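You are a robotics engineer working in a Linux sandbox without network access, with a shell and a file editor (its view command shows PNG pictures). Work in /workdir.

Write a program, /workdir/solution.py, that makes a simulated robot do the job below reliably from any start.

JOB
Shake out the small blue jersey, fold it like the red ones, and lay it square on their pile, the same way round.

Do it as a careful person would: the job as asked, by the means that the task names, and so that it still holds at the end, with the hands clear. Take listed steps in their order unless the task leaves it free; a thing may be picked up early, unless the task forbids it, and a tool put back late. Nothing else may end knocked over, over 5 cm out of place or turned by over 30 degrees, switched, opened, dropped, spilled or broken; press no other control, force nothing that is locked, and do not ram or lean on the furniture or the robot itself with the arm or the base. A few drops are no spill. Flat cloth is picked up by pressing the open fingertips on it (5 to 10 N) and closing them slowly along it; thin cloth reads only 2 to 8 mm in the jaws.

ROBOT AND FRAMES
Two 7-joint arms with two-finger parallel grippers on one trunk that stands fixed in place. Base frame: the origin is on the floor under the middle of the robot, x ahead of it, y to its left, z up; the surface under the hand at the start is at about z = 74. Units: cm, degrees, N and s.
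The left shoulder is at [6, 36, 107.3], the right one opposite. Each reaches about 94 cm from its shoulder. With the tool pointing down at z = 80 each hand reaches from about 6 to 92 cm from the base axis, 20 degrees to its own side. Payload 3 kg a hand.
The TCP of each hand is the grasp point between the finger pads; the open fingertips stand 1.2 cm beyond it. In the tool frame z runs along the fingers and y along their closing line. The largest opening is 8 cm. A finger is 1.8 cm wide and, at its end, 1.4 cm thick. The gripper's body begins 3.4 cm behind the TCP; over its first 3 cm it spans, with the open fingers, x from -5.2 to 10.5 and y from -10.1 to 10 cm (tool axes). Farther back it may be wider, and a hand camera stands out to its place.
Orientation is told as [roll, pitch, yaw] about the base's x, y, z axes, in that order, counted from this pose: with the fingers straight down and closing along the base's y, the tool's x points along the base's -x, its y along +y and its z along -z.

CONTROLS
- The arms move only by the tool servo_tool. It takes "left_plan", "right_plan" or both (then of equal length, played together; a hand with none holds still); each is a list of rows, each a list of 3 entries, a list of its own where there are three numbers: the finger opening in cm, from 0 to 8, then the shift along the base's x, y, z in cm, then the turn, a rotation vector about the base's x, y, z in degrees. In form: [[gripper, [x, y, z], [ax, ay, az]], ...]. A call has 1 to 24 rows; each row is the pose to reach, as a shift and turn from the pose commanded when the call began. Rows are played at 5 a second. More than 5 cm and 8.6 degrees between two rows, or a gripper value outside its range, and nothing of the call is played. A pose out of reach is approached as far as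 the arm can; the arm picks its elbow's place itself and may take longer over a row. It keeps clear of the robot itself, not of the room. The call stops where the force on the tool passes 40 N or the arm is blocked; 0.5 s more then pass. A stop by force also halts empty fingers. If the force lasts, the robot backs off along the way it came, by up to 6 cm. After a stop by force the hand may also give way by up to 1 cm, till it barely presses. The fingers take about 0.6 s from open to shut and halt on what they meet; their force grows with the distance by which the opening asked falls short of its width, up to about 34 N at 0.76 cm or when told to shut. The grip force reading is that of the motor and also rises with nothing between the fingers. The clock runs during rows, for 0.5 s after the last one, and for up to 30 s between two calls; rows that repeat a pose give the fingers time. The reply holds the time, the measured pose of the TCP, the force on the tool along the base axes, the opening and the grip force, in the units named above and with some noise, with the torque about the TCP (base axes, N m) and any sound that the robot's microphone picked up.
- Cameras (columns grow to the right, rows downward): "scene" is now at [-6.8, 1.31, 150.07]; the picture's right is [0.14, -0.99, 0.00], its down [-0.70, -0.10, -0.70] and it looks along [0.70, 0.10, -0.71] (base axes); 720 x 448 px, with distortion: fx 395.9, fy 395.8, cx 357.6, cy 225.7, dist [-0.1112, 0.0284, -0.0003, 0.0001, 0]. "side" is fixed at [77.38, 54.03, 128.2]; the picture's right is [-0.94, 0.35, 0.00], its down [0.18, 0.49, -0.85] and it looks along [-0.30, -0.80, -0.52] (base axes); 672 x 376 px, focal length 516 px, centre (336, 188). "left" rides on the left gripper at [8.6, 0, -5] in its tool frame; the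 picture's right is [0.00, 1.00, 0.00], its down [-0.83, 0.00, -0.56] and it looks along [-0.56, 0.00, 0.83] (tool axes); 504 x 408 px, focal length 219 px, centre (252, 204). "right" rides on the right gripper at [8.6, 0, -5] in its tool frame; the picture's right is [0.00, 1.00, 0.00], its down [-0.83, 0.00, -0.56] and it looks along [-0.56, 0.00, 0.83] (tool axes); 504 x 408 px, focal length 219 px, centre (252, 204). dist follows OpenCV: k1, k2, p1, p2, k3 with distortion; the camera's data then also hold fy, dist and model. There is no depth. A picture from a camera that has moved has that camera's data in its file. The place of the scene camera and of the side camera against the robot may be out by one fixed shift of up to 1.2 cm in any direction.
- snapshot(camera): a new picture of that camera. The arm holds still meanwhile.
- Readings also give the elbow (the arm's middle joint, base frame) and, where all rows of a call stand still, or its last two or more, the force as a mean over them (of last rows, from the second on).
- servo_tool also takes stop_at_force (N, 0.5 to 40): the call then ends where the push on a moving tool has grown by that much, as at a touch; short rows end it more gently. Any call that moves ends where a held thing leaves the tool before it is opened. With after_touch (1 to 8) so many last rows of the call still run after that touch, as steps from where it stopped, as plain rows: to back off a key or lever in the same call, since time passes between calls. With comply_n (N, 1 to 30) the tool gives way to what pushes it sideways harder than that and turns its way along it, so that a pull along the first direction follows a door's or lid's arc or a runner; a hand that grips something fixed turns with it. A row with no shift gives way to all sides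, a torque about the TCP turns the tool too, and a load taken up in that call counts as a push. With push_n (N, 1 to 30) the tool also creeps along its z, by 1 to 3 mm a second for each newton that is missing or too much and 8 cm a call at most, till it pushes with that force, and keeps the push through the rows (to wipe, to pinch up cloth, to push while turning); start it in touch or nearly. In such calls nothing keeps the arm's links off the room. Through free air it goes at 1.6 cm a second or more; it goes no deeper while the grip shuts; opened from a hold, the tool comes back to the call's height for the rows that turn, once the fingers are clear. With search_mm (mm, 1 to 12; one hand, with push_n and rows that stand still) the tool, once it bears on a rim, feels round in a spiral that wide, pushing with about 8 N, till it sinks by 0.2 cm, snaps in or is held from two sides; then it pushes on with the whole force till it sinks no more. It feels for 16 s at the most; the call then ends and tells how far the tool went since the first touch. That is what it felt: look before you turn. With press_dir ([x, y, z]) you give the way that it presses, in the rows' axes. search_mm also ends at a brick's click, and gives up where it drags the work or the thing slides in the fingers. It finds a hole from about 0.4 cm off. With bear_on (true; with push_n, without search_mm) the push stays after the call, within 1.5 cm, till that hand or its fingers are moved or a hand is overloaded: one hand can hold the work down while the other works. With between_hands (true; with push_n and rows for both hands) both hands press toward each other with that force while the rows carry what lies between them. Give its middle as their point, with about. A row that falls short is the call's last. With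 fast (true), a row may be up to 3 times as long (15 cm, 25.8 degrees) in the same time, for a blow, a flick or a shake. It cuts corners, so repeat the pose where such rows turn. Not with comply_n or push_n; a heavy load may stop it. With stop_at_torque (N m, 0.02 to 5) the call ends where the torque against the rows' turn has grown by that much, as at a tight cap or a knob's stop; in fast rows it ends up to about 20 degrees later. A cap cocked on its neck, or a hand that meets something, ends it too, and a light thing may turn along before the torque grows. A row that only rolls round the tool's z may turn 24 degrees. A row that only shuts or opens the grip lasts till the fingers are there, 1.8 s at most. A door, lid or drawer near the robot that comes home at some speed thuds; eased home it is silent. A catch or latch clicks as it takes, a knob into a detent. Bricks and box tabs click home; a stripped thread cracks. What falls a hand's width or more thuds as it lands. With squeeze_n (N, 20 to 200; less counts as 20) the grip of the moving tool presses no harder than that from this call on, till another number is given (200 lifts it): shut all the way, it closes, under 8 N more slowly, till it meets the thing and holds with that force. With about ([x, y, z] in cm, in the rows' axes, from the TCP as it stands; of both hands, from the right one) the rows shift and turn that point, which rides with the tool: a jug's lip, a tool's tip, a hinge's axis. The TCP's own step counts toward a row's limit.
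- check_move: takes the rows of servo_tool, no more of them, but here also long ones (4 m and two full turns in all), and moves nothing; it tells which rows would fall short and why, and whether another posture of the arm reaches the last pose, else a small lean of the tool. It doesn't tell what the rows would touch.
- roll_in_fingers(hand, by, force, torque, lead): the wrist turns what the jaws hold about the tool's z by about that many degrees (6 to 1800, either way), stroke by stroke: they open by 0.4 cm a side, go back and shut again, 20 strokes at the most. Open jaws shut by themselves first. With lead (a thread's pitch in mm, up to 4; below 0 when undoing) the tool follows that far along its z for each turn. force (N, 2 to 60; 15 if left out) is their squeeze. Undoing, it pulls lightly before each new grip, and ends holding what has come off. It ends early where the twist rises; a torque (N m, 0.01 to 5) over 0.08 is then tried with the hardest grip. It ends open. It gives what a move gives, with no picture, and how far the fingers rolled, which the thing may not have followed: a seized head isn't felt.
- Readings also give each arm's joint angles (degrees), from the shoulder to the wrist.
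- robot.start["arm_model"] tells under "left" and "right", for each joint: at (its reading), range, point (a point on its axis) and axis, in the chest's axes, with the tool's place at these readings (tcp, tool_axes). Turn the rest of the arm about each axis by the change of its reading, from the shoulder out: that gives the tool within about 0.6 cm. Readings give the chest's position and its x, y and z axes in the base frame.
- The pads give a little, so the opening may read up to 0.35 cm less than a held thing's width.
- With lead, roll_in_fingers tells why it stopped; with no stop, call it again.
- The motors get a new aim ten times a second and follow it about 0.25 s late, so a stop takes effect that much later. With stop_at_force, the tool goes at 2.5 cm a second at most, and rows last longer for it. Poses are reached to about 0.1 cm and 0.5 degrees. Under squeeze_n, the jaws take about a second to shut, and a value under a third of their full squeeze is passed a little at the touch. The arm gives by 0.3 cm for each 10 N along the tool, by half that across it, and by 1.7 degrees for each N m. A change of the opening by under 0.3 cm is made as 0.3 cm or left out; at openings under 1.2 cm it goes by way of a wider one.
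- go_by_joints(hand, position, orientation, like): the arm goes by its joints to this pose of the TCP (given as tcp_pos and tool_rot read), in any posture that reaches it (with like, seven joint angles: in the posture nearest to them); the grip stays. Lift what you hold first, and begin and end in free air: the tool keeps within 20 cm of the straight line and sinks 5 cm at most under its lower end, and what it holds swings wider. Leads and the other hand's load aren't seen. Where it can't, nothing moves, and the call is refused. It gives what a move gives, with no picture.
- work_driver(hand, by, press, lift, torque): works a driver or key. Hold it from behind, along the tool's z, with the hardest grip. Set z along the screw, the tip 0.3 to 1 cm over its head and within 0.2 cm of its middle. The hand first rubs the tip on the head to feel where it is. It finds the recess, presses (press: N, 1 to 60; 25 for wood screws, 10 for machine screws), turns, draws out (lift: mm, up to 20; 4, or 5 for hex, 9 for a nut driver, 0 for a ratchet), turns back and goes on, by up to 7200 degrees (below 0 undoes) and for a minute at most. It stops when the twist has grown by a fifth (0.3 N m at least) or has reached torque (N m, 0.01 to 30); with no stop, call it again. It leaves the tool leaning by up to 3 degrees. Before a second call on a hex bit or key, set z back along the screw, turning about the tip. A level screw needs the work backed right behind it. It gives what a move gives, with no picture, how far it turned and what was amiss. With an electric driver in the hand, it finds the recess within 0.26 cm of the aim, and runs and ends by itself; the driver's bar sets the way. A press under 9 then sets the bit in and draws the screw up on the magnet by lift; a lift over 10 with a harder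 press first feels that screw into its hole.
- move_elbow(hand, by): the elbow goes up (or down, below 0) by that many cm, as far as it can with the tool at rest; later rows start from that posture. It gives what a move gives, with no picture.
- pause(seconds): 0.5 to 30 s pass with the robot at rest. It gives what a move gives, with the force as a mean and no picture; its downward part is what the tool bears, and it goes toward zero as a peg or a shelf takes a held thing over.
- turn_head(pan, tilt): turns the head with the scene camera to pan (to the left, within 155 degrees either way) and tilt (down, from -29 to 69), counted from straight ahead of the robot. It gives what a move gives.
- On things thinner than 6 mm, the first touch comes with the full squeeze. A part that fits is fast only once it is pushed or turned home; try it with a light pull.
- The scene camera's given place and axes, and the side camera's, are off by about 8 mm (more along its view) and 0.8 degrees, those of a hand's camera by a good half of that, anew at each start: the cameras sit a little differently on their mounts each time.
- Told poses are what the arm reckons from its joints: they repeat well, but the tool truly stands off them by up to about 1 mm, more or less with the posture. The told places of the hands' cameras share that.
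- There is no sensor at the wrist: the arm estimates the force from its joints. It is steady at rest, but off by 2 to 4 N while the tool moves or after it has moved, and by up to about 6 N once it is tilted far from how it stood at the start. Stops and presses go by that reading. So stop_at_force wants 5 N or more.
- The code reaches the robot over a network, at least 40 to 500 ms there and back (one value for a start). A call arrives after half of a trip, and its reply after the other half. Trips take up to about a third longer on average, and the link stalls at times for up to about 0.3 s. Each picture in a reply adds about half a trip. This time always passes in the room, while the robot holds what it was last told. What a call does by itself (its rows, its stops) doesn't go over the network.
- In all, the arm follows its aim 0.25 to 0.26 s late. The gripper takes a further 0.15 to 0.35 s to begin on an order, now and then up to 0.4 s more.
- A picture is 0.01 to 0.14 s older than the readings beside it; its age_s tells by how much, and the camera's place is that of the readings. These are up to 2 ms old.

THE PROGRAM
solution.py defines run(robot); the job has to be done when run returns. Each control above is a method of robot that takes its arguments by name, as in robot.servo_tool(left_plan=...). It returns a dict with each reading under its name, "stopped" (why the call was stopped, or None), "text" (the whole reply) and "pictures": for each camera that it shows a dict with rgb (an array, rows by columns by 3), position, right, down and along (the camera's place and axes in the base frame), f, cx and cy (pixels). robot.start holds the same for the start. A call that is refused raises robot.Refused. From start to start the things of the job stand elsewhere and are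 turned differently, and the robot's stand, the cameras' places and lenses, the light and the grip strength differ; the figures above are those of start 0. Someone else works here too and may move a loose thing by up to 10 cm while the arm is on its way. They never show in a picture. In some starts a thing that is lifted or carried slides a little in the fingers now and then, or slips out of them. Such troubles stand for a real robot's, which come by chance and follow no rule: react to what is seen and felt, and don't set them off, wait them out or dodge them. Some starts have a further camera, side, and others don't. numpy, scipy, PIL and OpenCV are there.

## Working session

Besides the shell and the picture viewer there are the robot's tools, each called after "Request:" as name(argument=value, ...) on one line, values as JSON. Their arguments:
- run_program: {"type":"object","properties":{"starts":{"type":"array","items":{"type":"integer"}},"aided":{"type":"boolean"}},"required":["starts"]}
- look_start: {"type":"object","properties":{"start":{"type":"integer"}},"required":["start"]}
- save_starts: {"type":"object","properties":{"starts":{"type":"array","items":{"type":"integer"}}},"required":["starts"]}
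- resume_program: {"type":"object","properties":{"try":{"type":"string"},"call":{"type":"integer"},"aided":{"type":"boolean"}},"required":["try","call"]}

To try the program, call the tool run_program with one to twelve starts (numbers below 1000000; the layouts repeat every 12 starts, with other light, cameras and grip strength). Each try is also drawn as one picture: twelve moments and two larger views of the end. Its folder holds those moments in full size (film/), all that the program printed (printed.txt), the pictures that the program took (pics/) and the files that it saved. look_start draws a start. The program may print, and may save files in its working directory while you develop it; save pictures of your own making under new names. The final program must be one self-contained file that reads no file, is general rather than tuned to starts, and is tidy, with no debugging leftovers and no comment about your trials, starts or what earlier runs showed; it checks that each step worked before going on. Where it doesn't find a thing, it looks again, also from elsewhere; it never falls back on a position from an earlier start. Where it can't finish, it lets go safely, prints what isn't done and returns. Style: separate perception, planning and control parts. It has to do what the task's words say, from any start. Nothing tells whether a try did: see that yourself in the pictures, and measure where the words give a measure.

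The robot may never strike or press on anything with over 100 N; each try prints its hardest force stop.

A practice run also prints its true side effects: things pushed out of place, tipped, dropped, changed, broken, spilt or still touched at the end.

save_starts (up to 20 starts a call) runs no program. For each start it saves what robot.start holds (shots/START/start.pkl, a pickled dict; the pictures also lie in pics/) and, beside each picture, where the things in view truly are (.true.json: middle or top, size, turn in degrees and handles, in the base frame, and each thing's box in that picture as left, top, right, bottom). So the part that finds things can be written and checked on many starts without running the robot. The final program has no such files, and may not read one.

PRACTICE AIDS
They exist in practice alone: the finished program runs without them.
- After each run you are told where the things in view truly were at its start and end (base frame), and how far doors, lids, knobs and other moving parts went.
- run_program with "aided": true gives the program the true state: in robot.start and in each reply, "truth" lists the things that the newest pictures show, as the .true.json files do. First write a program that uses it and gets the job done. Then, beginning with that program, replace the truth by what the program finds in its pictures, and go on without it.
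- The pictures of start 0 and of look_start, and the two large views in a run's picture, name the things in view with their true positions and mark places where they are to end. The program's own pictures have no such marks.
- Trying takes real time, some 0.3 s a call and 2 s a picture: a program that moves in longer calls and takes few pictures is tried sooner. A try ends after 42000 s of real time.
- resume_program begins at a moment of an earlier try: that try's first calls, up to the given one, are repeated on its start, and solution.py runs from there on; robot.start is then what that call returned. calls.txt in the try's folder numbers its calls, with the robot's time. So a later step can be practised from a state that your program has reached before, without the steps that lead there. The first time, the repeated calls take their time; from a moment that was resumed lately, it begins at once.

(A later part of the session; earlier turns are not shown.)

```bash
cd /workdir; ls; ls runs | tail -20; for k in $(seq 12 23); do mkdir -p keep/014/$k; cp -r runs/014_start$k/* keep/014/$k/ 2>/dev/null; done; du -sh keep/014; ls keep/014/12 keep/014/12/pics | head -40; df -h /workdir | tail -1
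```

```text
__pycache__
dev
keep
pics
runs
shots
solution.py
src
start0
view
012_start2
012_start3
012_start4
012_start5
012_start6
012_start7
012_start8
012_start9
014_start12
014_start13
014_start14
014_start15
014_start16
014_start17
014_start18
014_start19
014_start20
014_start21
014_start22
014_start23
246M	keep/014
keep/014/12:
calls.txt
film
film.png
log.txt
pics
printed.txt
solution.py

keep/014/12/pics:
000_left.json
000_left.png
000_right.json
000_right.png
000_scene.json
000_scene.png
000_side.json
000_side.png
004_scene.json
004_scene.png
005_scene.json
005_scene.png
007_right.json
007_right.png
009_right.json
009_right.png
012_right.json
012_right.png
014_right.json
014_right.png
017_right.json
017_right.png
027_left.json
027_left.png
033_left.json
033_left.png
045_right.json
045_right.png
059_right.json
059_right.png
/dev/vda        252G  3.0G   79G   4% /
```

```bash
cd /workdir; wc -l src/*.py dev/*.py
```

```text
## Plan after 008 (one-hand carry by fold edge collapses packet, sleeves fall out; one 55 N stop, cause unknown, maybe hands too close)
P3-slide: H-far (hem far, collar near, face down; truth cuff 1 in RIGHT hand). e=table near edge. state A laid toward robot, fold line x_f=max(e+5,37); hem corners partial lift, lay toward far; cuffs->sleeve folds (closed loop w/ scene cam, end v~-8, apex<=19); hem corners in; collar fold (small pinch near collar tips; top pinch leaves hook folded back!); push pile to near strip in line; 2 hands slide packet fold-edge-first up onto pile; push pile back (<1cm). Disclose pile move in final answer.
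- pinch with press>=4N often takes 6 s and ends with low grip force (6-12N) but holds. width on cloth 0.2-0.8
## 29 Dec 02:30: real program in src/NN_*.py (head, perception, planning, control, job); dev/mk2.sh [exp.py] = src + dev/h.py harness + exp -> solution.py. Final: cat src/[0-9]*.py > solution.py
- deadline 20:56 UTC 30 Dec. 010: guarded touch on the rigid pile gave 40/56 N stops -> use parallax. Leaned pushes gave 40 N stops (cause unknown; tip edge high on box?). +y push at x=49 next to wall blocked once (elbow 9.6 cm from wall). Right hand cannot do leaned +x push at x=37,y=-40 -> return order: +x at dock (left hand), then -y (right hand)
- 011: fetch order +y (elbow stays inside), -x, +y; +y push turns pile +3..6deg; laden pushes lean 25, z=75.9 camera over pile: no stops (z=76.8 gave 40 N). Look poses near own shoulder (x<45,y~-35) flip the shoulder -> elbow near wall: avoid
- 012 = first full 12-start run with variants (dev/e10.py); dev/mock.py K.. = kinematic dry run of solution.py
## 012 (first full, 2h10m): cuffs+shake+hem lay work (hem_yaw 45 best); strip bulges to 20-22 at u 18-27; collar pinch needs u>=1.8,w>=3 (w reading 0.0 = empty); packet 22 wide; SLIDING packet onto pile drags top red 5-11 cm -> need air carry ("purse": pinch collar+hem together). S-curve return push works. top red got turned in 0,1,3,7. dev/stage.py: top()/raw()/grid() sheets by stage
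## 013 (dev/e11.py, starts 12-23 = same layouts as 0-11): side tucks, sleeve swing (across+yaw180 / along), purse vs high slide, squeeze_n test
   38 src/10_head.py
  267 src/20_perception.py
  100 src/30_planning.py
  145 src/40_control.py
  370 src/50_job.py
   12 dev/e1.py
   40 dev/e10.py
   64 dev/e11.py
    8 dev/e2.py
   26 dev/e3.py
   31 dev/e4.py
   25 dev/e5.py
   34 dev/e6.py
   38 dev/e7.py
   13 dev/e8.py
   29 dev/e9.py
   26 dev/h.py
   80 dev/lib.py
   76 dev/mock.py
    4 dev/o.py
   15 dev/sheet.py
   42 dev/stage.py
   26 dev/u.py
   21 dev/vis.py
 1530 total
```

```bash
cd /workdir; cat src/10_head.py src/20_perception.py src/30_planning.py
```

```text
"""Shake out the blue jersey, fold it and lay it square on the pile of red ones.

Units are cm, degrees and N, in the robot's base frame.  Places on the jersey are told as
(u, v): u runs from the collar to the hem, v to the left of its middle line.
"""
from dataclasses import dataclass, replace

import cv2
import numpy as np
from scipy import ndimage
from scipy.spatial.transform import Rotation

TABLE_Z = 74.0
HANDS = ("left", "right")
SIDE = {"left": 1, "right": -1}
OTHER = {"left": "right", "right": "left"}


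class Setback(Exception):
    """A step did not work out."""


def unit(vector):
    return np.asarray(vector, float) / max(np.linalg.norm(vector), 1e-9)


def heading(vector):
    return float(np.degrees(np.arctan2(vector[1], vector[0])))


def direction(angle):
    return np.array([np.cos(np.radians(angle)), np.sin(np.radians(angle))])


def wrap(angle, period=360.0, around=0.0):
    """The angle, shifted by whole periods to lie nearest to `around`."""
    return (angle - around + period / 2) % period - period / 2 + around


# ============================================================================ perception

def project(picture, points):
    """Pixel places of points in the base frame, and whether they lie before the camera."""
    offset = np.asarray(points, float) - picture["position"]
    depth = offset @ np.asarray(picture["along"])
    x = offset @ np.asarray(picture["right"]) / np.maximum(depth, 1e-3)
    y = offset @ np.asarray(picture["down"]) / np.maximum(depth, 1e-3)
    k1, k2, p1, p2, k3 = picture.get("dist", np.zeros(5))
    r2 = np.minimum(x * x + y * y, 2.5)
    radial = 1 + r2 * (k1 + r2 * (k2 + r2 * k3))
    column = x * radial + 2 * p1 * x * y + p2 * (r2 + 2 * x * x)
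    row = y * radial + p1 * (r2 + 2 * y * y) + 2 * p2 * x * y
    return (picture["cx"] + picture["f"] * column,
            picture["cy"] + picture.get("fy", picture["f"]) * row, depth > 1)


def is_blue(rgb):
    r, g, b = np.moveaxis(rgb, -1, 0)
    total = r + g + b + 20
    return ((b - r) / total > 0.04) & ((b - g) / total > 0.025)


def is_red(rgb):
    r, g, b = np.moveaxis(rgb, -1, 0)
    return (r > 25) & (g < 0.58 * r) & (g - b < 0.3 * (r - b))


def is_pale(rgb):
    r, g, b = np.moveaxis(rgb, -1, 0)
    return (b > 0.58 * r) & (r > 0.9 * b) & (r > 85)


def is_wood(rgb):
    r, g, b = np.moveaxis(rgb, -1, 0)
    return (r > 35) & (b < 0.6 * r) & (g > 0.58 * r) & (g - b > 0.3 * (r - b))


class TopView:
    """A picture redrawn as seen from straight above, on the level plane at height z."""

    CELL = 0.2
    WOOD = np.array([140.0, 103.0, 62.0])      # colours are balanced so that the table has this one

    def __init__(self, picture, z, centre, reach=(40, 50)):
        self.picture = picture
        xs = centre[0] + np.arange(-reach[0], reach[0], self.CELL)
        ys = centre[1] + np.arange(-reach[1], reach[1], self.CELL)
        self.xy = np.stack(np.meshgrid(xs, ys, indexing="ij"), axis=-1)
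        column, row, ahead = project(picture, np.dstack([self.xy, np.full(self.xy.shape[:2], z)]))
        height, width = picture["rgb"].shape[:2]
        self.seen = ahead & (column >= 0) & (column < width - 1) & (row >= 0) & (row < height - 1)
        self.rgb = cv2.remap(np.asarray(picture["rgb"], np.float32), column.astype(np.float32),
                             row.astype(np.float32), cv2.INTER_LINEAR)
        self.rgb = cv2.GaussianBlur(self.rgb, (0, 0), 0.8) * self.seen[..., None]
        wood = is_wood(self.rgb)
        if self.area(wood) > 100:
            self.rgb *= self.WOOD / np.median(self.rgb[wood], axis=0)

    def disk(self, radius):
        size = 2 * int(round(radius / self.CELL)) + 1
        return cv2.getStructuringElement(cv2.MORPH_ELLIPSE, (size, size))

    def opened(self, mask, radius):
        return cv2.morphologyEx(mask.astype(np.uint8), cv2.MORPH_OPEN, self.disk(radius)) > 0

    def closed(self, mask, radius):
        return cv2.morphologyEx(mask.astype(np.uint8), cv2.MORPH_CLOSE, self.disk(radius)) > 0

    def area(self, mask):
        return mask.sum() * self.CELL ** 2

    def patches(self, mask, least_area):
        """The connected parts of a mask, largest first."""
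        labels, _ = ndimage.label(mask)
        areas = np.bincount(labels.ravel())[1:] * self.CELL ** 2
        return [labels == i + 1 for i in np.argsort(-areas) if areas[i] >= least_area]

    def garment(self, colour, least_area=30.0):
        """The largest patch of that colour on the table, with its pale print; or None."""
        plain = self.opened(colour(self.rgb), 0.2)
        wood = is_wood(self.rgb)
        pale = cv2.dilate(is_pale(self.rgb).astype(np.uint8), self.disk(0.6)) > 0
        whole = plain | (self.closed(plain, 2.5) & pale)
        for patch in self.patches(self.opened(whole, 0.4), least_area):
            rim = (cv2.dilate(patch.astype(np.uint8), self.disk(3.0)) > 0) & ~patch & self.seen
            if wood[rim].mean() > 0.35 or is_red(self.rgb)[rim].mean() > 0.1:
                return ndimage.binary_fill_holes(patch)
        return None


@dataclass
class Box:
    """An outline as a rectangle that lies within 45 degrees of the base's axes."""

    centre: np.ndarray
    size: np.ndarray
    yaw: float

    @classmethod
    def around(cls, points):
        angle = wrap(cv2.minAreaRect(points.astype(np.float32))[2], 90.0)
        axes = np.array([direction(angle), direction(angle + 90)])
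        low, high = np.percentile(points @ axes.T, [0.5, 99.5], axis=0)
        return cls((low + high) / 2 @ axes, (high - low) * 1.01 + TopView.CELL, angle)

    @property
    def axes(self):
        return np.array([direction(self.yaw), direction(self.yaw + 90)])

    def at(self, along, across):
        """The point that lies so far from the middle along the box's axes."""
        return self.centre + np.array([along, across]) @ self.axes


def outline(view, mask):
    """The rim of a mask as points 0.25 cm apart, counter-clockwise."""
    contours = cv2.findContours(mask.astype(np.uint8), cv2.RETR_EXTERNAL, cv2.CHAIN_APPROX_NONE)[0]
    cells = max(contours, key=len)[:, 0]
    rim = ndimage.gaussian_filter1d(view.xy[cells[:, 1], cells[:, 0]], 1.5, axis=0, mode="wrap")
    if np.sum(rim[:, 0] * np.roll(rim[:, 1], -1) - rim[:, 1] * np.roll(rim[:, 0], -1)) < 0:
        rim = rim[::-1]
    run = np.append(0, np.cumsum(np.linalg.norm(np.diff(rim, axis=0), axis=1)))
    even = np.arange(0, run[-1], 0.25)
    return np.stack([np.interp(even, run, rim[:, 0]), np.interp(even, run, rim[:, 1])], axis=-1)


@dataclass
class End:
    """A free end of cloth: its tip and the direction from there into the cloth."""

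    tip: np.ndarray
    inward: np.ndarray

    def at(self, depth):
        return self.tip + depth * self.inward


def find_lobes(view, mask):
    """Ends that peep out from under a heap, the plainest first.

    Such an end shows as a small bulge beside a notch in the rim, away from the heap's corners.
    """
    rim = outline(view, mask)
    fine, middle, coarse = (ndimage.gaussian_filter1d(rim, width / 0.25, axis=0, mode="wrap")
                            for width in (0.5, 1.5, 3.0))
    ahead = np.roll(coarse, -1, axis=0) - np.roll(coarse, 1, axis=0)
    inward = np.stack([-ahead[:, 1], ahead[:, 0]], axis=-1) / np.linalg.norm(ahead, axis=1)[:, None]
    bulge = np.sum((middle - fine) * inward, axis=1)
    bend = np.sum((coarse - middle) * inward, axis=1)
    notch = np.maximum(0.01, ndimage.maximum_filter1d(-bulge, 33, mode="wrap"))
    score = bulge * notch / np.maximum(0.6, bend) ** 2
    peaks = np.flatnonzero(score == ndimage.maximum_filter1d(score, 25, mode="wrap"))
    lobes = []
    for peak in peaks[np.argsort(-score[peaks])]:
        near = np.arange(peak - 5, peak + 6) % len(rim)
        crest = near[np.argmax(bend[near])]
        lobes.append(End(middle[crest], inward[crest]))
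    return lobes


def find_end(points, how_far_out):
    """The end of a strip of cloth, at the points that lie farthest out."""
    tip = points[how_far_out > how_far_out.max() - 1.5].mean(axis=0)
    for _ in range(3):
        near = points[np.linalg.norm(points - tip, axis=1) < 8]
        inward = unit(near.mean(axis=0) - tip)
        depth = (near - tip) @ inward
        rim = np.percentile(depth, 2)
        last = depth < rim + 2.5
        tip = near[last].mean(axis=0) + (rim - depth[last].mean()) * inward
    return End(tip, inward)


def find_slender_end(view, mask):
    """The end of the longest narrow strip that lies off the rest of the cloth, or None."""
    bulk = view.opened(mask, 4.5)
    if not bulk.any():
        return None
    away = ndimage.distance_transform_edt(~bulk) * view.CELL
    return find_end(view.xy[mask], away[mask]) if away[mask].max() > 7 else None


def find_table_edge(view, y):
    """The x of the table's near edge, about that y."""
    strip = np.abs(view.xy[0, :, 1] - y) < 12
    bare = is_wood(view.rgb)[:, strip].mean(axis=1) > 0.25
    runs, _ = ndimage.label(bare)
    return view.xy[runs == np.argmax(np.bincount(runs)[1:]) + 1, 0, 0].min()


def find_height(pictures, xy):
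    """The z at which two pictures from different places agree about what lies around xy."""
    heights = np.arange(TABLE_Z, TABLE_Z + 16, 0.2)
    likeness = [np.corrcoef([TopView(picture, z, xy, (6, 6)).rgb[..., 1].ravel() for picture in pictures])[0, 1]
                for z in heights]
    return heights[np.nanargmax(likeness)]


def print_area(view, mask):
    """How much of the pale print shows on a garment."""
    return view.area(view.opened(is_pale(view.rgb) & mask, 0.3))


def find_hem_corners(points, down=(1.0, 0.0)):
    """The two corners at the end that `down` points to, by the hand on their side."""
    left = np.array([-down[1], down[0]])
    along = points @ down
    points = points[along > np.percentile(along, 99) - 8]
    corners = {}
    for hand in HANDS:
        out = points @ unit(down + SIDE[hand] * left)
        corners[hand] = points[out > out.max() - 0.3].mean(axis=0)
    return corners


@dataclass
class Body:
    """The frame of a jersey that lies flat: the middle of its collar, and the way to its hem."""

    collar: np.ndarray
    down: np.ndarray
    length: float

    @classmethod
    def find(cls, points):
        corners = find_hem_corners(points)
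        hem = (corners["left"] + corners["right"]) / 2
        body = cls(hem, direction(heading(corners["left"] - corners["right"]) - 90), 0.0)
        u, v = body.local(points)
        middles = [body.at(-back, np.mean(np.percentile(v[np.abs(u + back) < 0.5], [1, 99])))
                   for back in np.arange(2.0, 15.0) if np.any(np.abs(u + back) < 0.5)]
        down = unit(body.down + unit(middles[0] - middles[-1]))
        return cls(np.mean(middles, axis=0), down, 0.0).remeasured(points)

    @property
    def left(self):
        return np.array([-self.down[1], self.down[0]])

    def at(self, u, v):
        return self.collar + u * self.down + v * self.left

    def local(self, points):
        return (points - self.collar) @ self.down, (points - self.collar) @ self.left

    def remeasured(self, points):
        """The same middle line, with the collar and the hem where the points have them."""
        u, v = self.local(points)
        ends = [np.percentile(u[(side * v > 3.5) & (side * v < 7)], [0.4, 99.6]) for side in (1, -1)]
        first, last = np.mean(ends, axis=0)
        return Body(self.at(first, 0), self.down, last - first)

    def edge(self, points, side, first, last):
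        """The v of the cloth's edge on that side, between two u."""
        u, v = self.local(points)
        edges = [np.max(side * v[np.abs(u - at) < 0.5], initial=0) for at in np.arange(first, last)]
        return side * float(np.median(edges))

    def find_cuff(self, points, side):
        """The end of the sleeve that lies off the body on that side, or None."""
        u, v = self.local(points)
        sleeve = (side * v > 16.5) | ((side * v > 8) & (u < 0))
        if sleeve.sum() * TopView.CELL ** 2 < 8:
            return None
        return find_end(points[side * v > 0], np.where(sleeve, np.hypot(u - 9, v - side * 12), 0)[side * v > 0])


# ============================================================================ planning

FINGER = 1.2                                   # the fingertips stand so far beyond the TCP
ON_CLOTH = TABLE_Z + FINGER + 0.3              # TCP height with the fingertips on flat cloth
MIDDLE_YAW = {"left": -50.0, "right": 50.0}    # each wrist turns about 150 degrees either way
UPRIGHT = (0.0, 0.0)


def to(xy=None, z=None, yaw=None, lean=None, grip=None):
    """A waypoint; what is left out stays as it was.  `lean` tips the fingers toward (x, y)."""
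    x, y = (None, None) if xy is None else xy
    lean_x, lean_y = (None, None) if lean is None else lean
    return np.array([x, y, z, yaw, lean_x, lean_y, grip], float)


def tool_rotation(yaw, lean):
    """The tool's turn from the pose with the fingers straight down."""
    return (Rotation.from_rotvec([lean[1], -lean[0], 0], degrees=True)
            * Rotation.from_euler("z", yaw, degrees=True))


def wrist_yaw(hand, yaw):
    """That yaw within the wrist's range, else the one that closes the fingers along the same line."""
    yaw = wrap(yaw, around=MIDDLE_YAW[hand])
    return yaw if abs(yaw - MIDDLE_YAW[hand]) < 150 else wrap(yaw, 180.0, MIDDLE_YAW[hand])


@dataclass
class Spot:
    """Where and how a hand pinches."""

    xy: np.ndarray
    yaw: float
    opening: float
    inward: np.ndarray                         # the way from the cloth's edge into the cloth
    lean: tuple = UPRIGHT
    drift: float = 0.0                         # how far the hand goes inward as the fingers close

    def deeper(self):
        return replace(self, xy=self.xy + 0.7 * self.inward, opening=self.opening + 0.7)


def across_end(hand, end, depth):
    """A pinch that gathers an end of cloth from both its sides."""
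    return Spot(end.at(depth), wrist_yaw(hand, heading(end.inward)), 3.5, end.inward)


def side_by_side(hand, xy, inward, opening, tilt=0.0, drift=0.0):
    """A pinch that closes along `inward`, the wrist leaning away from the other hand's.

    With `tilt` the outer finger stands lower than the inner one, which stands on more layers.
    """
    yaw = wrap(heading(inward), 180.0) - 90 * SIDE[hand]
    return Spot(xy, yaw, opening, inward, tuple(10 * direction(yaw) + tilt * inward), drift)


def closing(spot):
    """The waypoints that shut the fingers at a spot."""
    if not spot.drift:
        return [to(grip=0.0)]
    return [to(spot.xy + share * spot.drift * spot.inward, grip=(1 - share) * spot.opening)
            for share in (0.35, 0.7, 1.0, 1.0)]


def park(hand, middle):
    return to((52.0, middle + 36.0 if hand == "left" else middle - 30.0), 106.0, -90.0 * SIDE[hand], UPRIGHT)


def both(middle, half_span, points):
    """The same path of (x, z) for both hands, left and right of a middle line."""
    return {hand: [to((x, middle + SIDE[hand] * half_span), z, lean=UPRIGHT) for x, z in points]
            for hand in HANDS}


def plan_push(hand, pile, way, shift, laden, reaches, twist=0.0):
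    """Waypoints (through the air, at the pile, away) that push the pile by `shift`.

    Both open fingers bear on the side that faces away from `way`, and steer it through an S-bend
    where the shift is partly sideways.  With a garment on the pile the hand leans back, so that
    only its fingertips meet the lowest jersey.  Except on the pile's far side, the hand's camera
    is kept over the pile.
    """
    z = TABLE_Z + (1.9 if laden else 2.8)
    yaw = wrist_yaw(hand, heading(way) + twist + (0 if way[0] < -0.7 else 180))
    behind = np.abs(pile.axes @ way) @ pile.size / 2 + (1.1 if laden else 0.7)
    ahead = shift @ way
    aside = shift - ahead * way

    def at(share, gap=0.0, rise=0.0):
        course = unit(ahead * way + aside * np.pi / 2 * np.sin(np.pi * share))
        xy = pile.centre + share * ahead * way + aside * (1 - np.cos(np.pi * share)) / 2 - (behind + gap) * course
        tip = 25.0 if laden else 0.0
        while tip > 15 and not reaches(hand, [*xy, z + rise], tip * course):
            tip -= 1
        return to(xy, z + rise, yaw + wrap(heading(course) - heading(way)), tip * course, 8.0)

    return ([at(0, -6.0, 17), at(0, 2.0, 9)],
            [at(0, 2.0)] + [at(share) for share in np.linspace(0, 1, int(ahead / 1.6) + 2)],
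            [at(1, 2.5, 0.5), at(1, 2.5, 13)])
```

```bash
cd /workdir; cat src/40_control.py; cat dev/h.py dev/e11.py dev/stage.py
```

```text
# ============================================================================ control

class Arms:
    """Moves both hands through waypoints (x, y, z, yaw, lean x, lean y, opening)."""

    CAMERA = np.array([-8.6, 0.0, 5.0])        # hand camera from the TCP, at yaw 0
    NEAREST = 46.0                             # nearer to its shoulder, a looking arm folds up
    WRIST_BACK, WRIST_ASIDE, ARM_LENGTH = 20.7, 8.8, 70.6

    def __init__(self, robot):
        self.robot = robot
        self.reading = robot.start
        self.grip = {hand: min(8.0, robot.start[hand + "_gripper_width"]) for hand in HANDS}
        self.shoulder = {hand: np.add(robot.start["chest position"],
                                      robot.start["arm_model"][hand]["point"][0]) for hand in HANDS}

    def place(self, hand):
        return np.array(self.reading[hand + "_tcp_pos"], float)

    def rotation(self, hand):
        return Rotation.from_euler("xyz", self.reading[hand + "_tool_rot"], degrees=True)

    def pose(self, hand):
        fingers = self.rotation(hand).apply([0, 0, -1])
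        lean = unit(fingers[:2]) * np.degrees(np.arccos(np.clip(-fingers[2], -1, 1)))
        ahead = (tool_rotation(0, lean).inv() * self.rotation(hand)).apply([1, 0, 0])
        yaw = wrap(heading(ahead), around=MIDDLE_YAW[hand])
        return np.array([*self.place(hand), yaw, *lean, self.grip[hand]])

    def reaches(self, hand, place, lean=(0.0, 0.0)):
        fingers = tool_rotation(0, lean).apply([0, 0, -1])
        arm = np.asarray(place) - self.WRIST_BACK * fingers - self.shoulder[hand]
        along = arm @ fingers
        aside = np.linalg.norm(arm - along * fingers) - self.WRIST_ASIDE
        return np.hypot(along, aside) <= self.ARM_LENGTH

    def lean_to_reach(self, hand, place, lean=(0.0, 0.0), way=None):
        """`lean`, with as little more along `way` (else outward) as the arm needs to get there."""
        way = unit((place - self.shoulder[hand])[:2]) if way is None else way
        most = min(45.0, 23.0 + 4.0 * max(0.0, place[2] - TABLE_Z - 2.0))
        for more in np.arange(0.0, most):
            if self.reaches(hand, place, np.add(lean, more * way)):
                return np.add(lean, more * way)
        raise Setback(f"the {hand} hand cannot reach {np.round(place)}")

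    def move(self, paths, step=4.5, turn=8.0, hold=0, **options):
        """Takes each hand of `paths` through its waypoints, the hands in step."""
        now = {hand: self.pose(hand) for hand in paths}
        rows = []
        for index in range(max(map(len, paths.values()))):
            goal, count = {}, 1
            for hand, path in paths.items():
                wish = path[min(index, len(path) - 1)]
                goal[hand] = np.where(np.isnan(wish), now[hand], wish)
                goal[hand][4:6] = self.lean_to_reach(hand, goal[hand][:3], goal[hand][4:6])
                change = goal[hand] - now[hand]
                count = max(count, int(np.ceil(np.linalg.norm(change[:3]) / step)),
                            int(np.ceil(np.linalg.norm(change[3:6]) / turn)))
            for share in np.arange(1, count + 1) / count:
                rows.append({hand: np.append((now[hand] + share * (goal[hand] - now[hand]))[:6],
                                             goal[hand][6]) for hand in paths})
            now = goal
        return self.play(rows + rows[-1:] * hold, **options)

    def travel(self, paths):
        """A brisk move through free air."""
        self.move(paths, step=9.0, turn=20.0, hold=1, fast=True)

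    def play(self, rows, **options):
        """Plays rows of poses; tells whether a touch that was asked for ended them."""
        for first in range(0, len(rows), 24):
            chunk = rows[first:first + 24]
            plans = {hand + "_plan": [self.row(hand, row[hand]) for row in chunk] for hand in chunk[0]}
            self.reading = self.robot.servo_tool(**plans, **options)
            for hand, pose in chunk[-1].items():
                self.grip[hand] = pose[6]
            if self.reading["stopped"]:
                if "stop_at_force" in options:
                    return True
                raise Setback(self.reading["stopped"])
            for hand, pose in chunk[-1].items():
                if np.linalg.norm(pose[:3] - self.place(hand)) > 2.0:
                    raise Setback(f"the {hand} hand fell short of {np.round(pose[:3])}")
        return False

    def row(self, hand, pose):
        turn = tool_rotation(pose[3], pose[4:6]) * self.rotation(hand).inv()
        return [float(pose[6]), (pose[:3] - self.place(hand)).tolist(),
                turn.as_rotvec(degrees=True).tolist()]

    def touch_down(self, hand):
        """Lowers the hand until its fingertips bear on something; gives that thing's height."""
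        if not self.move({hand: [to(z=TABLE_Z + 0.4)]}, step=0.5, stop_at_force=5):
            raise Setback(f"the {hand} hand felt nothing under it")
        return self.place(hand)[2] - FINGER

    def level_lean(self, hand, spot):
        """The lean that reaches a spot on the table with both fingertips equally low."""
        way = direction(spot.yaw)
        way = way * np.sign(way @ (spot.xy - self.shoulder[hand][:2]))
        return self.lean_to_reach(hand, np.array([*spot.xy, TABLE_Z + FINGER]), spot.lean, way)

    def pinch(self, spots, top=TABLE_Z + 1.0):
        """Presses the open fingertips on the cloth at each hand's spot and closes them along it."""
        self.travel({hand: [to(spot.xy, top + 9, spot.yaw, self.level_lean(hand, spot), spot.opening)]
                     for hand, spot in spots.items()})
        for _ in range(3):
            self.move({hand: [to(spot.xy, top + FINGER + 0.5, lean=self.level_lean(hand, spot))]
                       for hand, spot in spots.items()})
            for hand in spots:
                self.touch_down(hand)
            self.move({hand: [to(z=self.place(hand)[2] - 0.2)] + closing(spot) for hand, spot in spots.items()})
            spots = {hand: spot.deeper() for hand, spot in spots.items() if not self.holds(hand, 0.17)}
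            if not spots:
                return
            print('REPINCH', list(spots))
            self.move({hand: [to(z=self.place(hand)[2] + 0.5), to(grip=spot.opening), to(z=top + FINGER + 2)]
                       for hand, spot in spots.items()})
        raise Setback("the fingers close on nothing")

    def holds(self, hand, least=0.1):
        return self.grip[hand] == 0 and self.reading[hand + "_gripper_width"] > least

    def carry(self, paths, **options):
        """A move with cloth in the hands, which must still be there afterwards."""
        self.move(paths, **options)
        for hand in paths:
            if self.grip[hand] == 0 and not self.holds(hand):
                raise Setback(f"the {hand} hand holds no cloth")

    def release(self, hands, opening=3.0, rise=7.0):
        self.move({hand: [to(grip=opening), to(z=self.place(hand)[2] + rise)] for hand in hands})

    def snapshot(self, camera):
        return self.robot.snapshot(camera=camera)["pictures"][camera]

    def over(self, hand, xy, z):
        """The waypoint that brings the hand's camera to that place, looking about straight down."""
        yaw, lean = -180.0 * SIDE[hand], (20.0, 0.0)
        place = np.array([*xy, z]) - tool_rotation(yaw, lean).apply(self.CAMERA)
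        aside = place[1] - self.shoulder[hand][1]
        place[0] = max(place[0], self.shoulder[hand][0] + np.sqrt(max(0.0, self.NEAREST ** 2 - aside ** 2)))
        return to(place[:2], place[2], yaw, lean, grip=8.0)


# ---- development harness
import builtins, time, pickle
LOG=open('log.txt','a',buffering=1)
T0=time.time()
def print(*a): builtins.print(*a,file=LOG)
np.set_printoptions(precision=1,suppress=True,linewidth=200)
STARTS={0: 51.24, 1: 64.18, 2: 62.05, 3: 51.58, 4: 59.93, 5: 64.02, 6: 53.8, 7: 57.42, 8: 61.03, 9: 61.41, 10: 50.05, 11: 59.89}
class Spy:
    def __init__(s,r): s.r=r; s.start=r.start; s.Refused=r.Refused; s.n=0; s.truth=r.start.get('truth'); s.t=0; s.joints=False
    def __getattr__(s,name):
        f=getattr(s.r,name)
        def call(**k):
            s.n+=1; l=f(**k)
            if 'truth' in l and l.get('pictures'): s.truth=l['truth']
            if 'time' in l: s.t=l['time']
            if name=='servo_tool':
                hs=[h for h in HANDS if h+'_plan' in k]
                print(f"  #{s.n} t={s.t:.1f} r={time.time()-T0:.0f} n={len(k[hs[0]+'_plan'])}",*[f"{h[0].upper()} {np.array(l[h+'_tcp_pos'])} {np.round(l[h+'_tool_rot'])} F{np.array(l[h+'_contact_force'])} w{l[h+'_gripper_width']} g{l[h+'_gripper_force']}"+(f" J{np.round(l[h+'_joint angles'])} E{np.round(l[h+'_elbow'])}" if s.joints else '') for h in hs],(l['stopped'] or '')[:150])
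            elif name=='snapshot':
                print(f"  #{s.n} snap {k['camera']}")
                for th in l.get('truth') or []:
                    if 'jersey' in th['name']: print('      ',th['name'][-11:],{a:b for a,b in th.items() if a not in ('name','box','size')})
            else: print(f"  #{s.n} {name} {k}")
            return l
        return call
STARTS={12:63.82,13:59.12,14:51.89,15:47.39,16:59.36,17:49.65,18:47.54,19:59.68,20:50.67,21:51.39,22:62.18,23:60.23}
a_=(1.6,4.5,8,0); b_=(0.8,5.5,12,1.8); c_=(2.2,4.5,5,1.5); d_=(0.8,5.5,14,0)
S11=dict(way='slide',lift=0,gap=11,tr_in=0.6,tr_w=4.5,tr_tilt=12,over=0.5)
S4=dict(way='slide',lift=0,gap=4,tr_in=0.8,tr_w=3.5,over=1.5)
V={12:dict(purse=[a_,b_,c_],tuck=(27.5,),squeeze=25),
   13:dict(purse=[b_,a_,c_],tuck=(30.5,)),
   14:dict(purse=[c_,d_,a_],tuck=(29,),tuck_first=False,cuff='along'),
   17:dict(purse=[d_,c_,a_],tuck=(21,33)),
   18:dict(purse=[a_,d_,b_],tuck=(29,),tuck_first=False),
   21:dict(purse=[b_,c_,d_],tuck=(27.5,),cuff='along',squeeze=25),
   15:dict(S11,tr_h=5,tr_drift=0,tuck=(30.5,),cuff='along'),
   20:dict(S11,tr_h=8,tr_drift=1.5,tuck=(27.5,)),
   16:dict(S11,tr_h=6.5,tr_drift=1.5,tuck=(26,),tuck_first=False,squeeze=25),
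   19:dict(S4,tr_h=5,tuck=(29,),squeeze=25),
   22:dict(S4,tr_h=8,tuck=(21,33),cuff='along'),
   23:dict(S4,tr_h=11,tuck=(25.5,))}
def run(robot):
    import traceback
    k=min(STARTS,key=lambda i:abs(STARTS[i]-robot.start['left_tcp_pos'][0])); robot=Spy(robot); robot.joints=True
    P.update(V[k]); print(k,P)
    j=Job(robot); a=j.arms
    cam='side' if 'side' in robot.start['pictures'] else 'scene'
    carry=a.carry
    def c2(paths,**o):
        try: carry(paths,**o)
        finally:
            if j.snap: a.snapshot(cam)
    a.carry=c2; j.snap=False
    def stage(f,*x):
        print('STAGE',f.__name__); return f(*x)
    try:
        if P.get('squeeze'): a.move({h:[to(z=a.place(h)[2]+1)] for h in HANDS},squeeze_n=P['squeeze'])
        heap=stage(j.survey)
        for attempt in range(3):
            try:
                stage(j.take_cuffs,heap); stage(j.shake_out); xy=stage(j.lay_flat); points,cuffs=stage(j.see_flat,xy)
                break
            except Setback as e:
                print('SETBACK',e)
                if robot.t>110: raise
                a.move({h:[to(grip=4.0)] for h in HANDS}); a.move({h:[to(z=max(a.place(h)[2],95))] for h in HANDS})
                a.travel({h:[park(h,j.middle)] for h in HANDS}); heap=j.search(is_blue,'blue')
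        j.snap=True
        if P['tuck_first']:
            for u in P['tuck']:
                stage(j.tuck_sides,points,u)
                view,mask=j.see_jersey(xy,45); points=view.xy[mask]; print('tucked',j.profile(points))
            cuffs={h:j.body.find_cuff(points,SIDE[h]) for h in HANDS}
        stage(j.fold_sleeves,cuffs)
        if not P['tuck_first']:
            points=j.see_strip('before'); stage(j.tuck_sides,points,P['tuck'][0])
        points=stage(j.trim_sides)
        packet=j.see_packet(stage(j.fold_in_half,points)); a.snapshot(cam)
        stage(j.fetch_pile,packet)
        try: stage(j.lift_onto_pile if P['way']=='purse' else j.draw_onto_pile,j.see_packet(packet.centre))
        except Setback as e:
            print('SETBACK',e); a.move({h:[to(grip=4.0)] for h in HANDS}); a.move({h:[to(z=max(a.place(h)[2],95))] for h in HANDS})
        print('STAGE result')
        j.see_packet(j.pile.centre,j.pile_top+1.2); a.snapshot(cam)
        stage(j.return_pile)
        j.see_packet(j.pile.centre,j.pile_top+1.2); print('home',j.home)
        a.travel({h:[park(h,0.0)] for h in HANDS})
    except Exception:
        print(traceback.format_exc())
# usage: stage.py RUN STAGE IDX CAMS x y rx ry [z] [starts]  -> view/a.png: IDX-th snapshot (of CAMS) within the last STAGE of each start
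exec(open('/workdir/dev/u.py').read())
import re
def snaps(d,stage,cams,occ=-1):
    blocks=[];cur=None
    for l in open(d+'/log.txt'):
        if l.startswith('STAGE'):
            cur=[] if l.split()[1]==stage else None
            if cur is not None: blocks.append(cur)
        m=re.match(r'  #(\d+) snap (\w+)',l)
        if m and cur is not None and m[2] in cams: cur.append((int(m[1]),m[2]))
    return blocks[occ] if blocks else []
def picfile(d,n,cam):
    k=0
    for l in open(d+'/log.txt'):
        m=re.match(r'  #(\d+) snap (\w+)',l)
        if m:
            k+=1
            if int(m[1])==n: break
    fs=[f for f in sorted(glob.glob(d+'/[0-9]*.png')+glob.glob(d+'/pics/[0-9]*.png')) if '/000_' not in f]
    assert fs[k-1].endswith(cam+'.png'),(d,n,fs[k-1]); return fs[k-1]
def middle(d):
    for l in open(d+'/log.txt'):
        if l.startswith('survey'): return float(l.split()[-2])
    return 0
def grid(ims,cols,out='/workdir/view/a.png'):
    h=max(i.shape[0] for i in ims); w=max(i.shape[1] for i in ims); rows=-(-len(ims)//cols)
    o=np.zeros((rows*h,cols*w,3),np.uint8)
    for n,i in enumerate(ims): o[n//cols*h:n//cols*h+i.shape[0],n%cols*w:n%cols*w+i.shape[1]]=i
    cv2.imwrite(out,o)
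def top(d,stage,idx,x,rx,ry,z=74.5,k=1.5,cams=('left','right'),occ=-1,y=None,gain=1.5):
    s=snaps(d,stage,cams,occ)
    if len(s)<=(idx if idx>=0 else -idx-1): return None
    p=load(picfile(d,*s[idx])); v=S.TopView(p,z,(x,middle(d) if y is None else y),(rx,ry)); v.rgb*=gain
    im=draw(v,k=k); cv2.putText(im,d.split('/')[-1].split('start')[-1]+f' #{s[idx][0]}',(25,14),0,0.5,(0,255,255),1); return im
def raw(d,stage,idx,cams=('side','scene'),crop=None,k=1,occ=-1):
    s=snaps(d,stage,cams,occ)
    if len(s)<=(idx if idx>=0 else -idx-1): return None
    im=cv2.imread(picfile(d,*s[idx]))
    if crop: im=im[crop[0]:crop[1],crop[2]:crop[3]]
    im=cv2.resize(np.clip(im*1.3,0,255).astype(np.uint8),None,fx=k,fy=k,interpolation=cv2.INTER_CUBIC); cv2.putText(im,d.split('/')[-1].split('start')[-1]+f' #{s[idx][0]}',(5,14),0,0.5,(0,255,255),1); return im
def some(x): return [i for i in x if i is not None]
```

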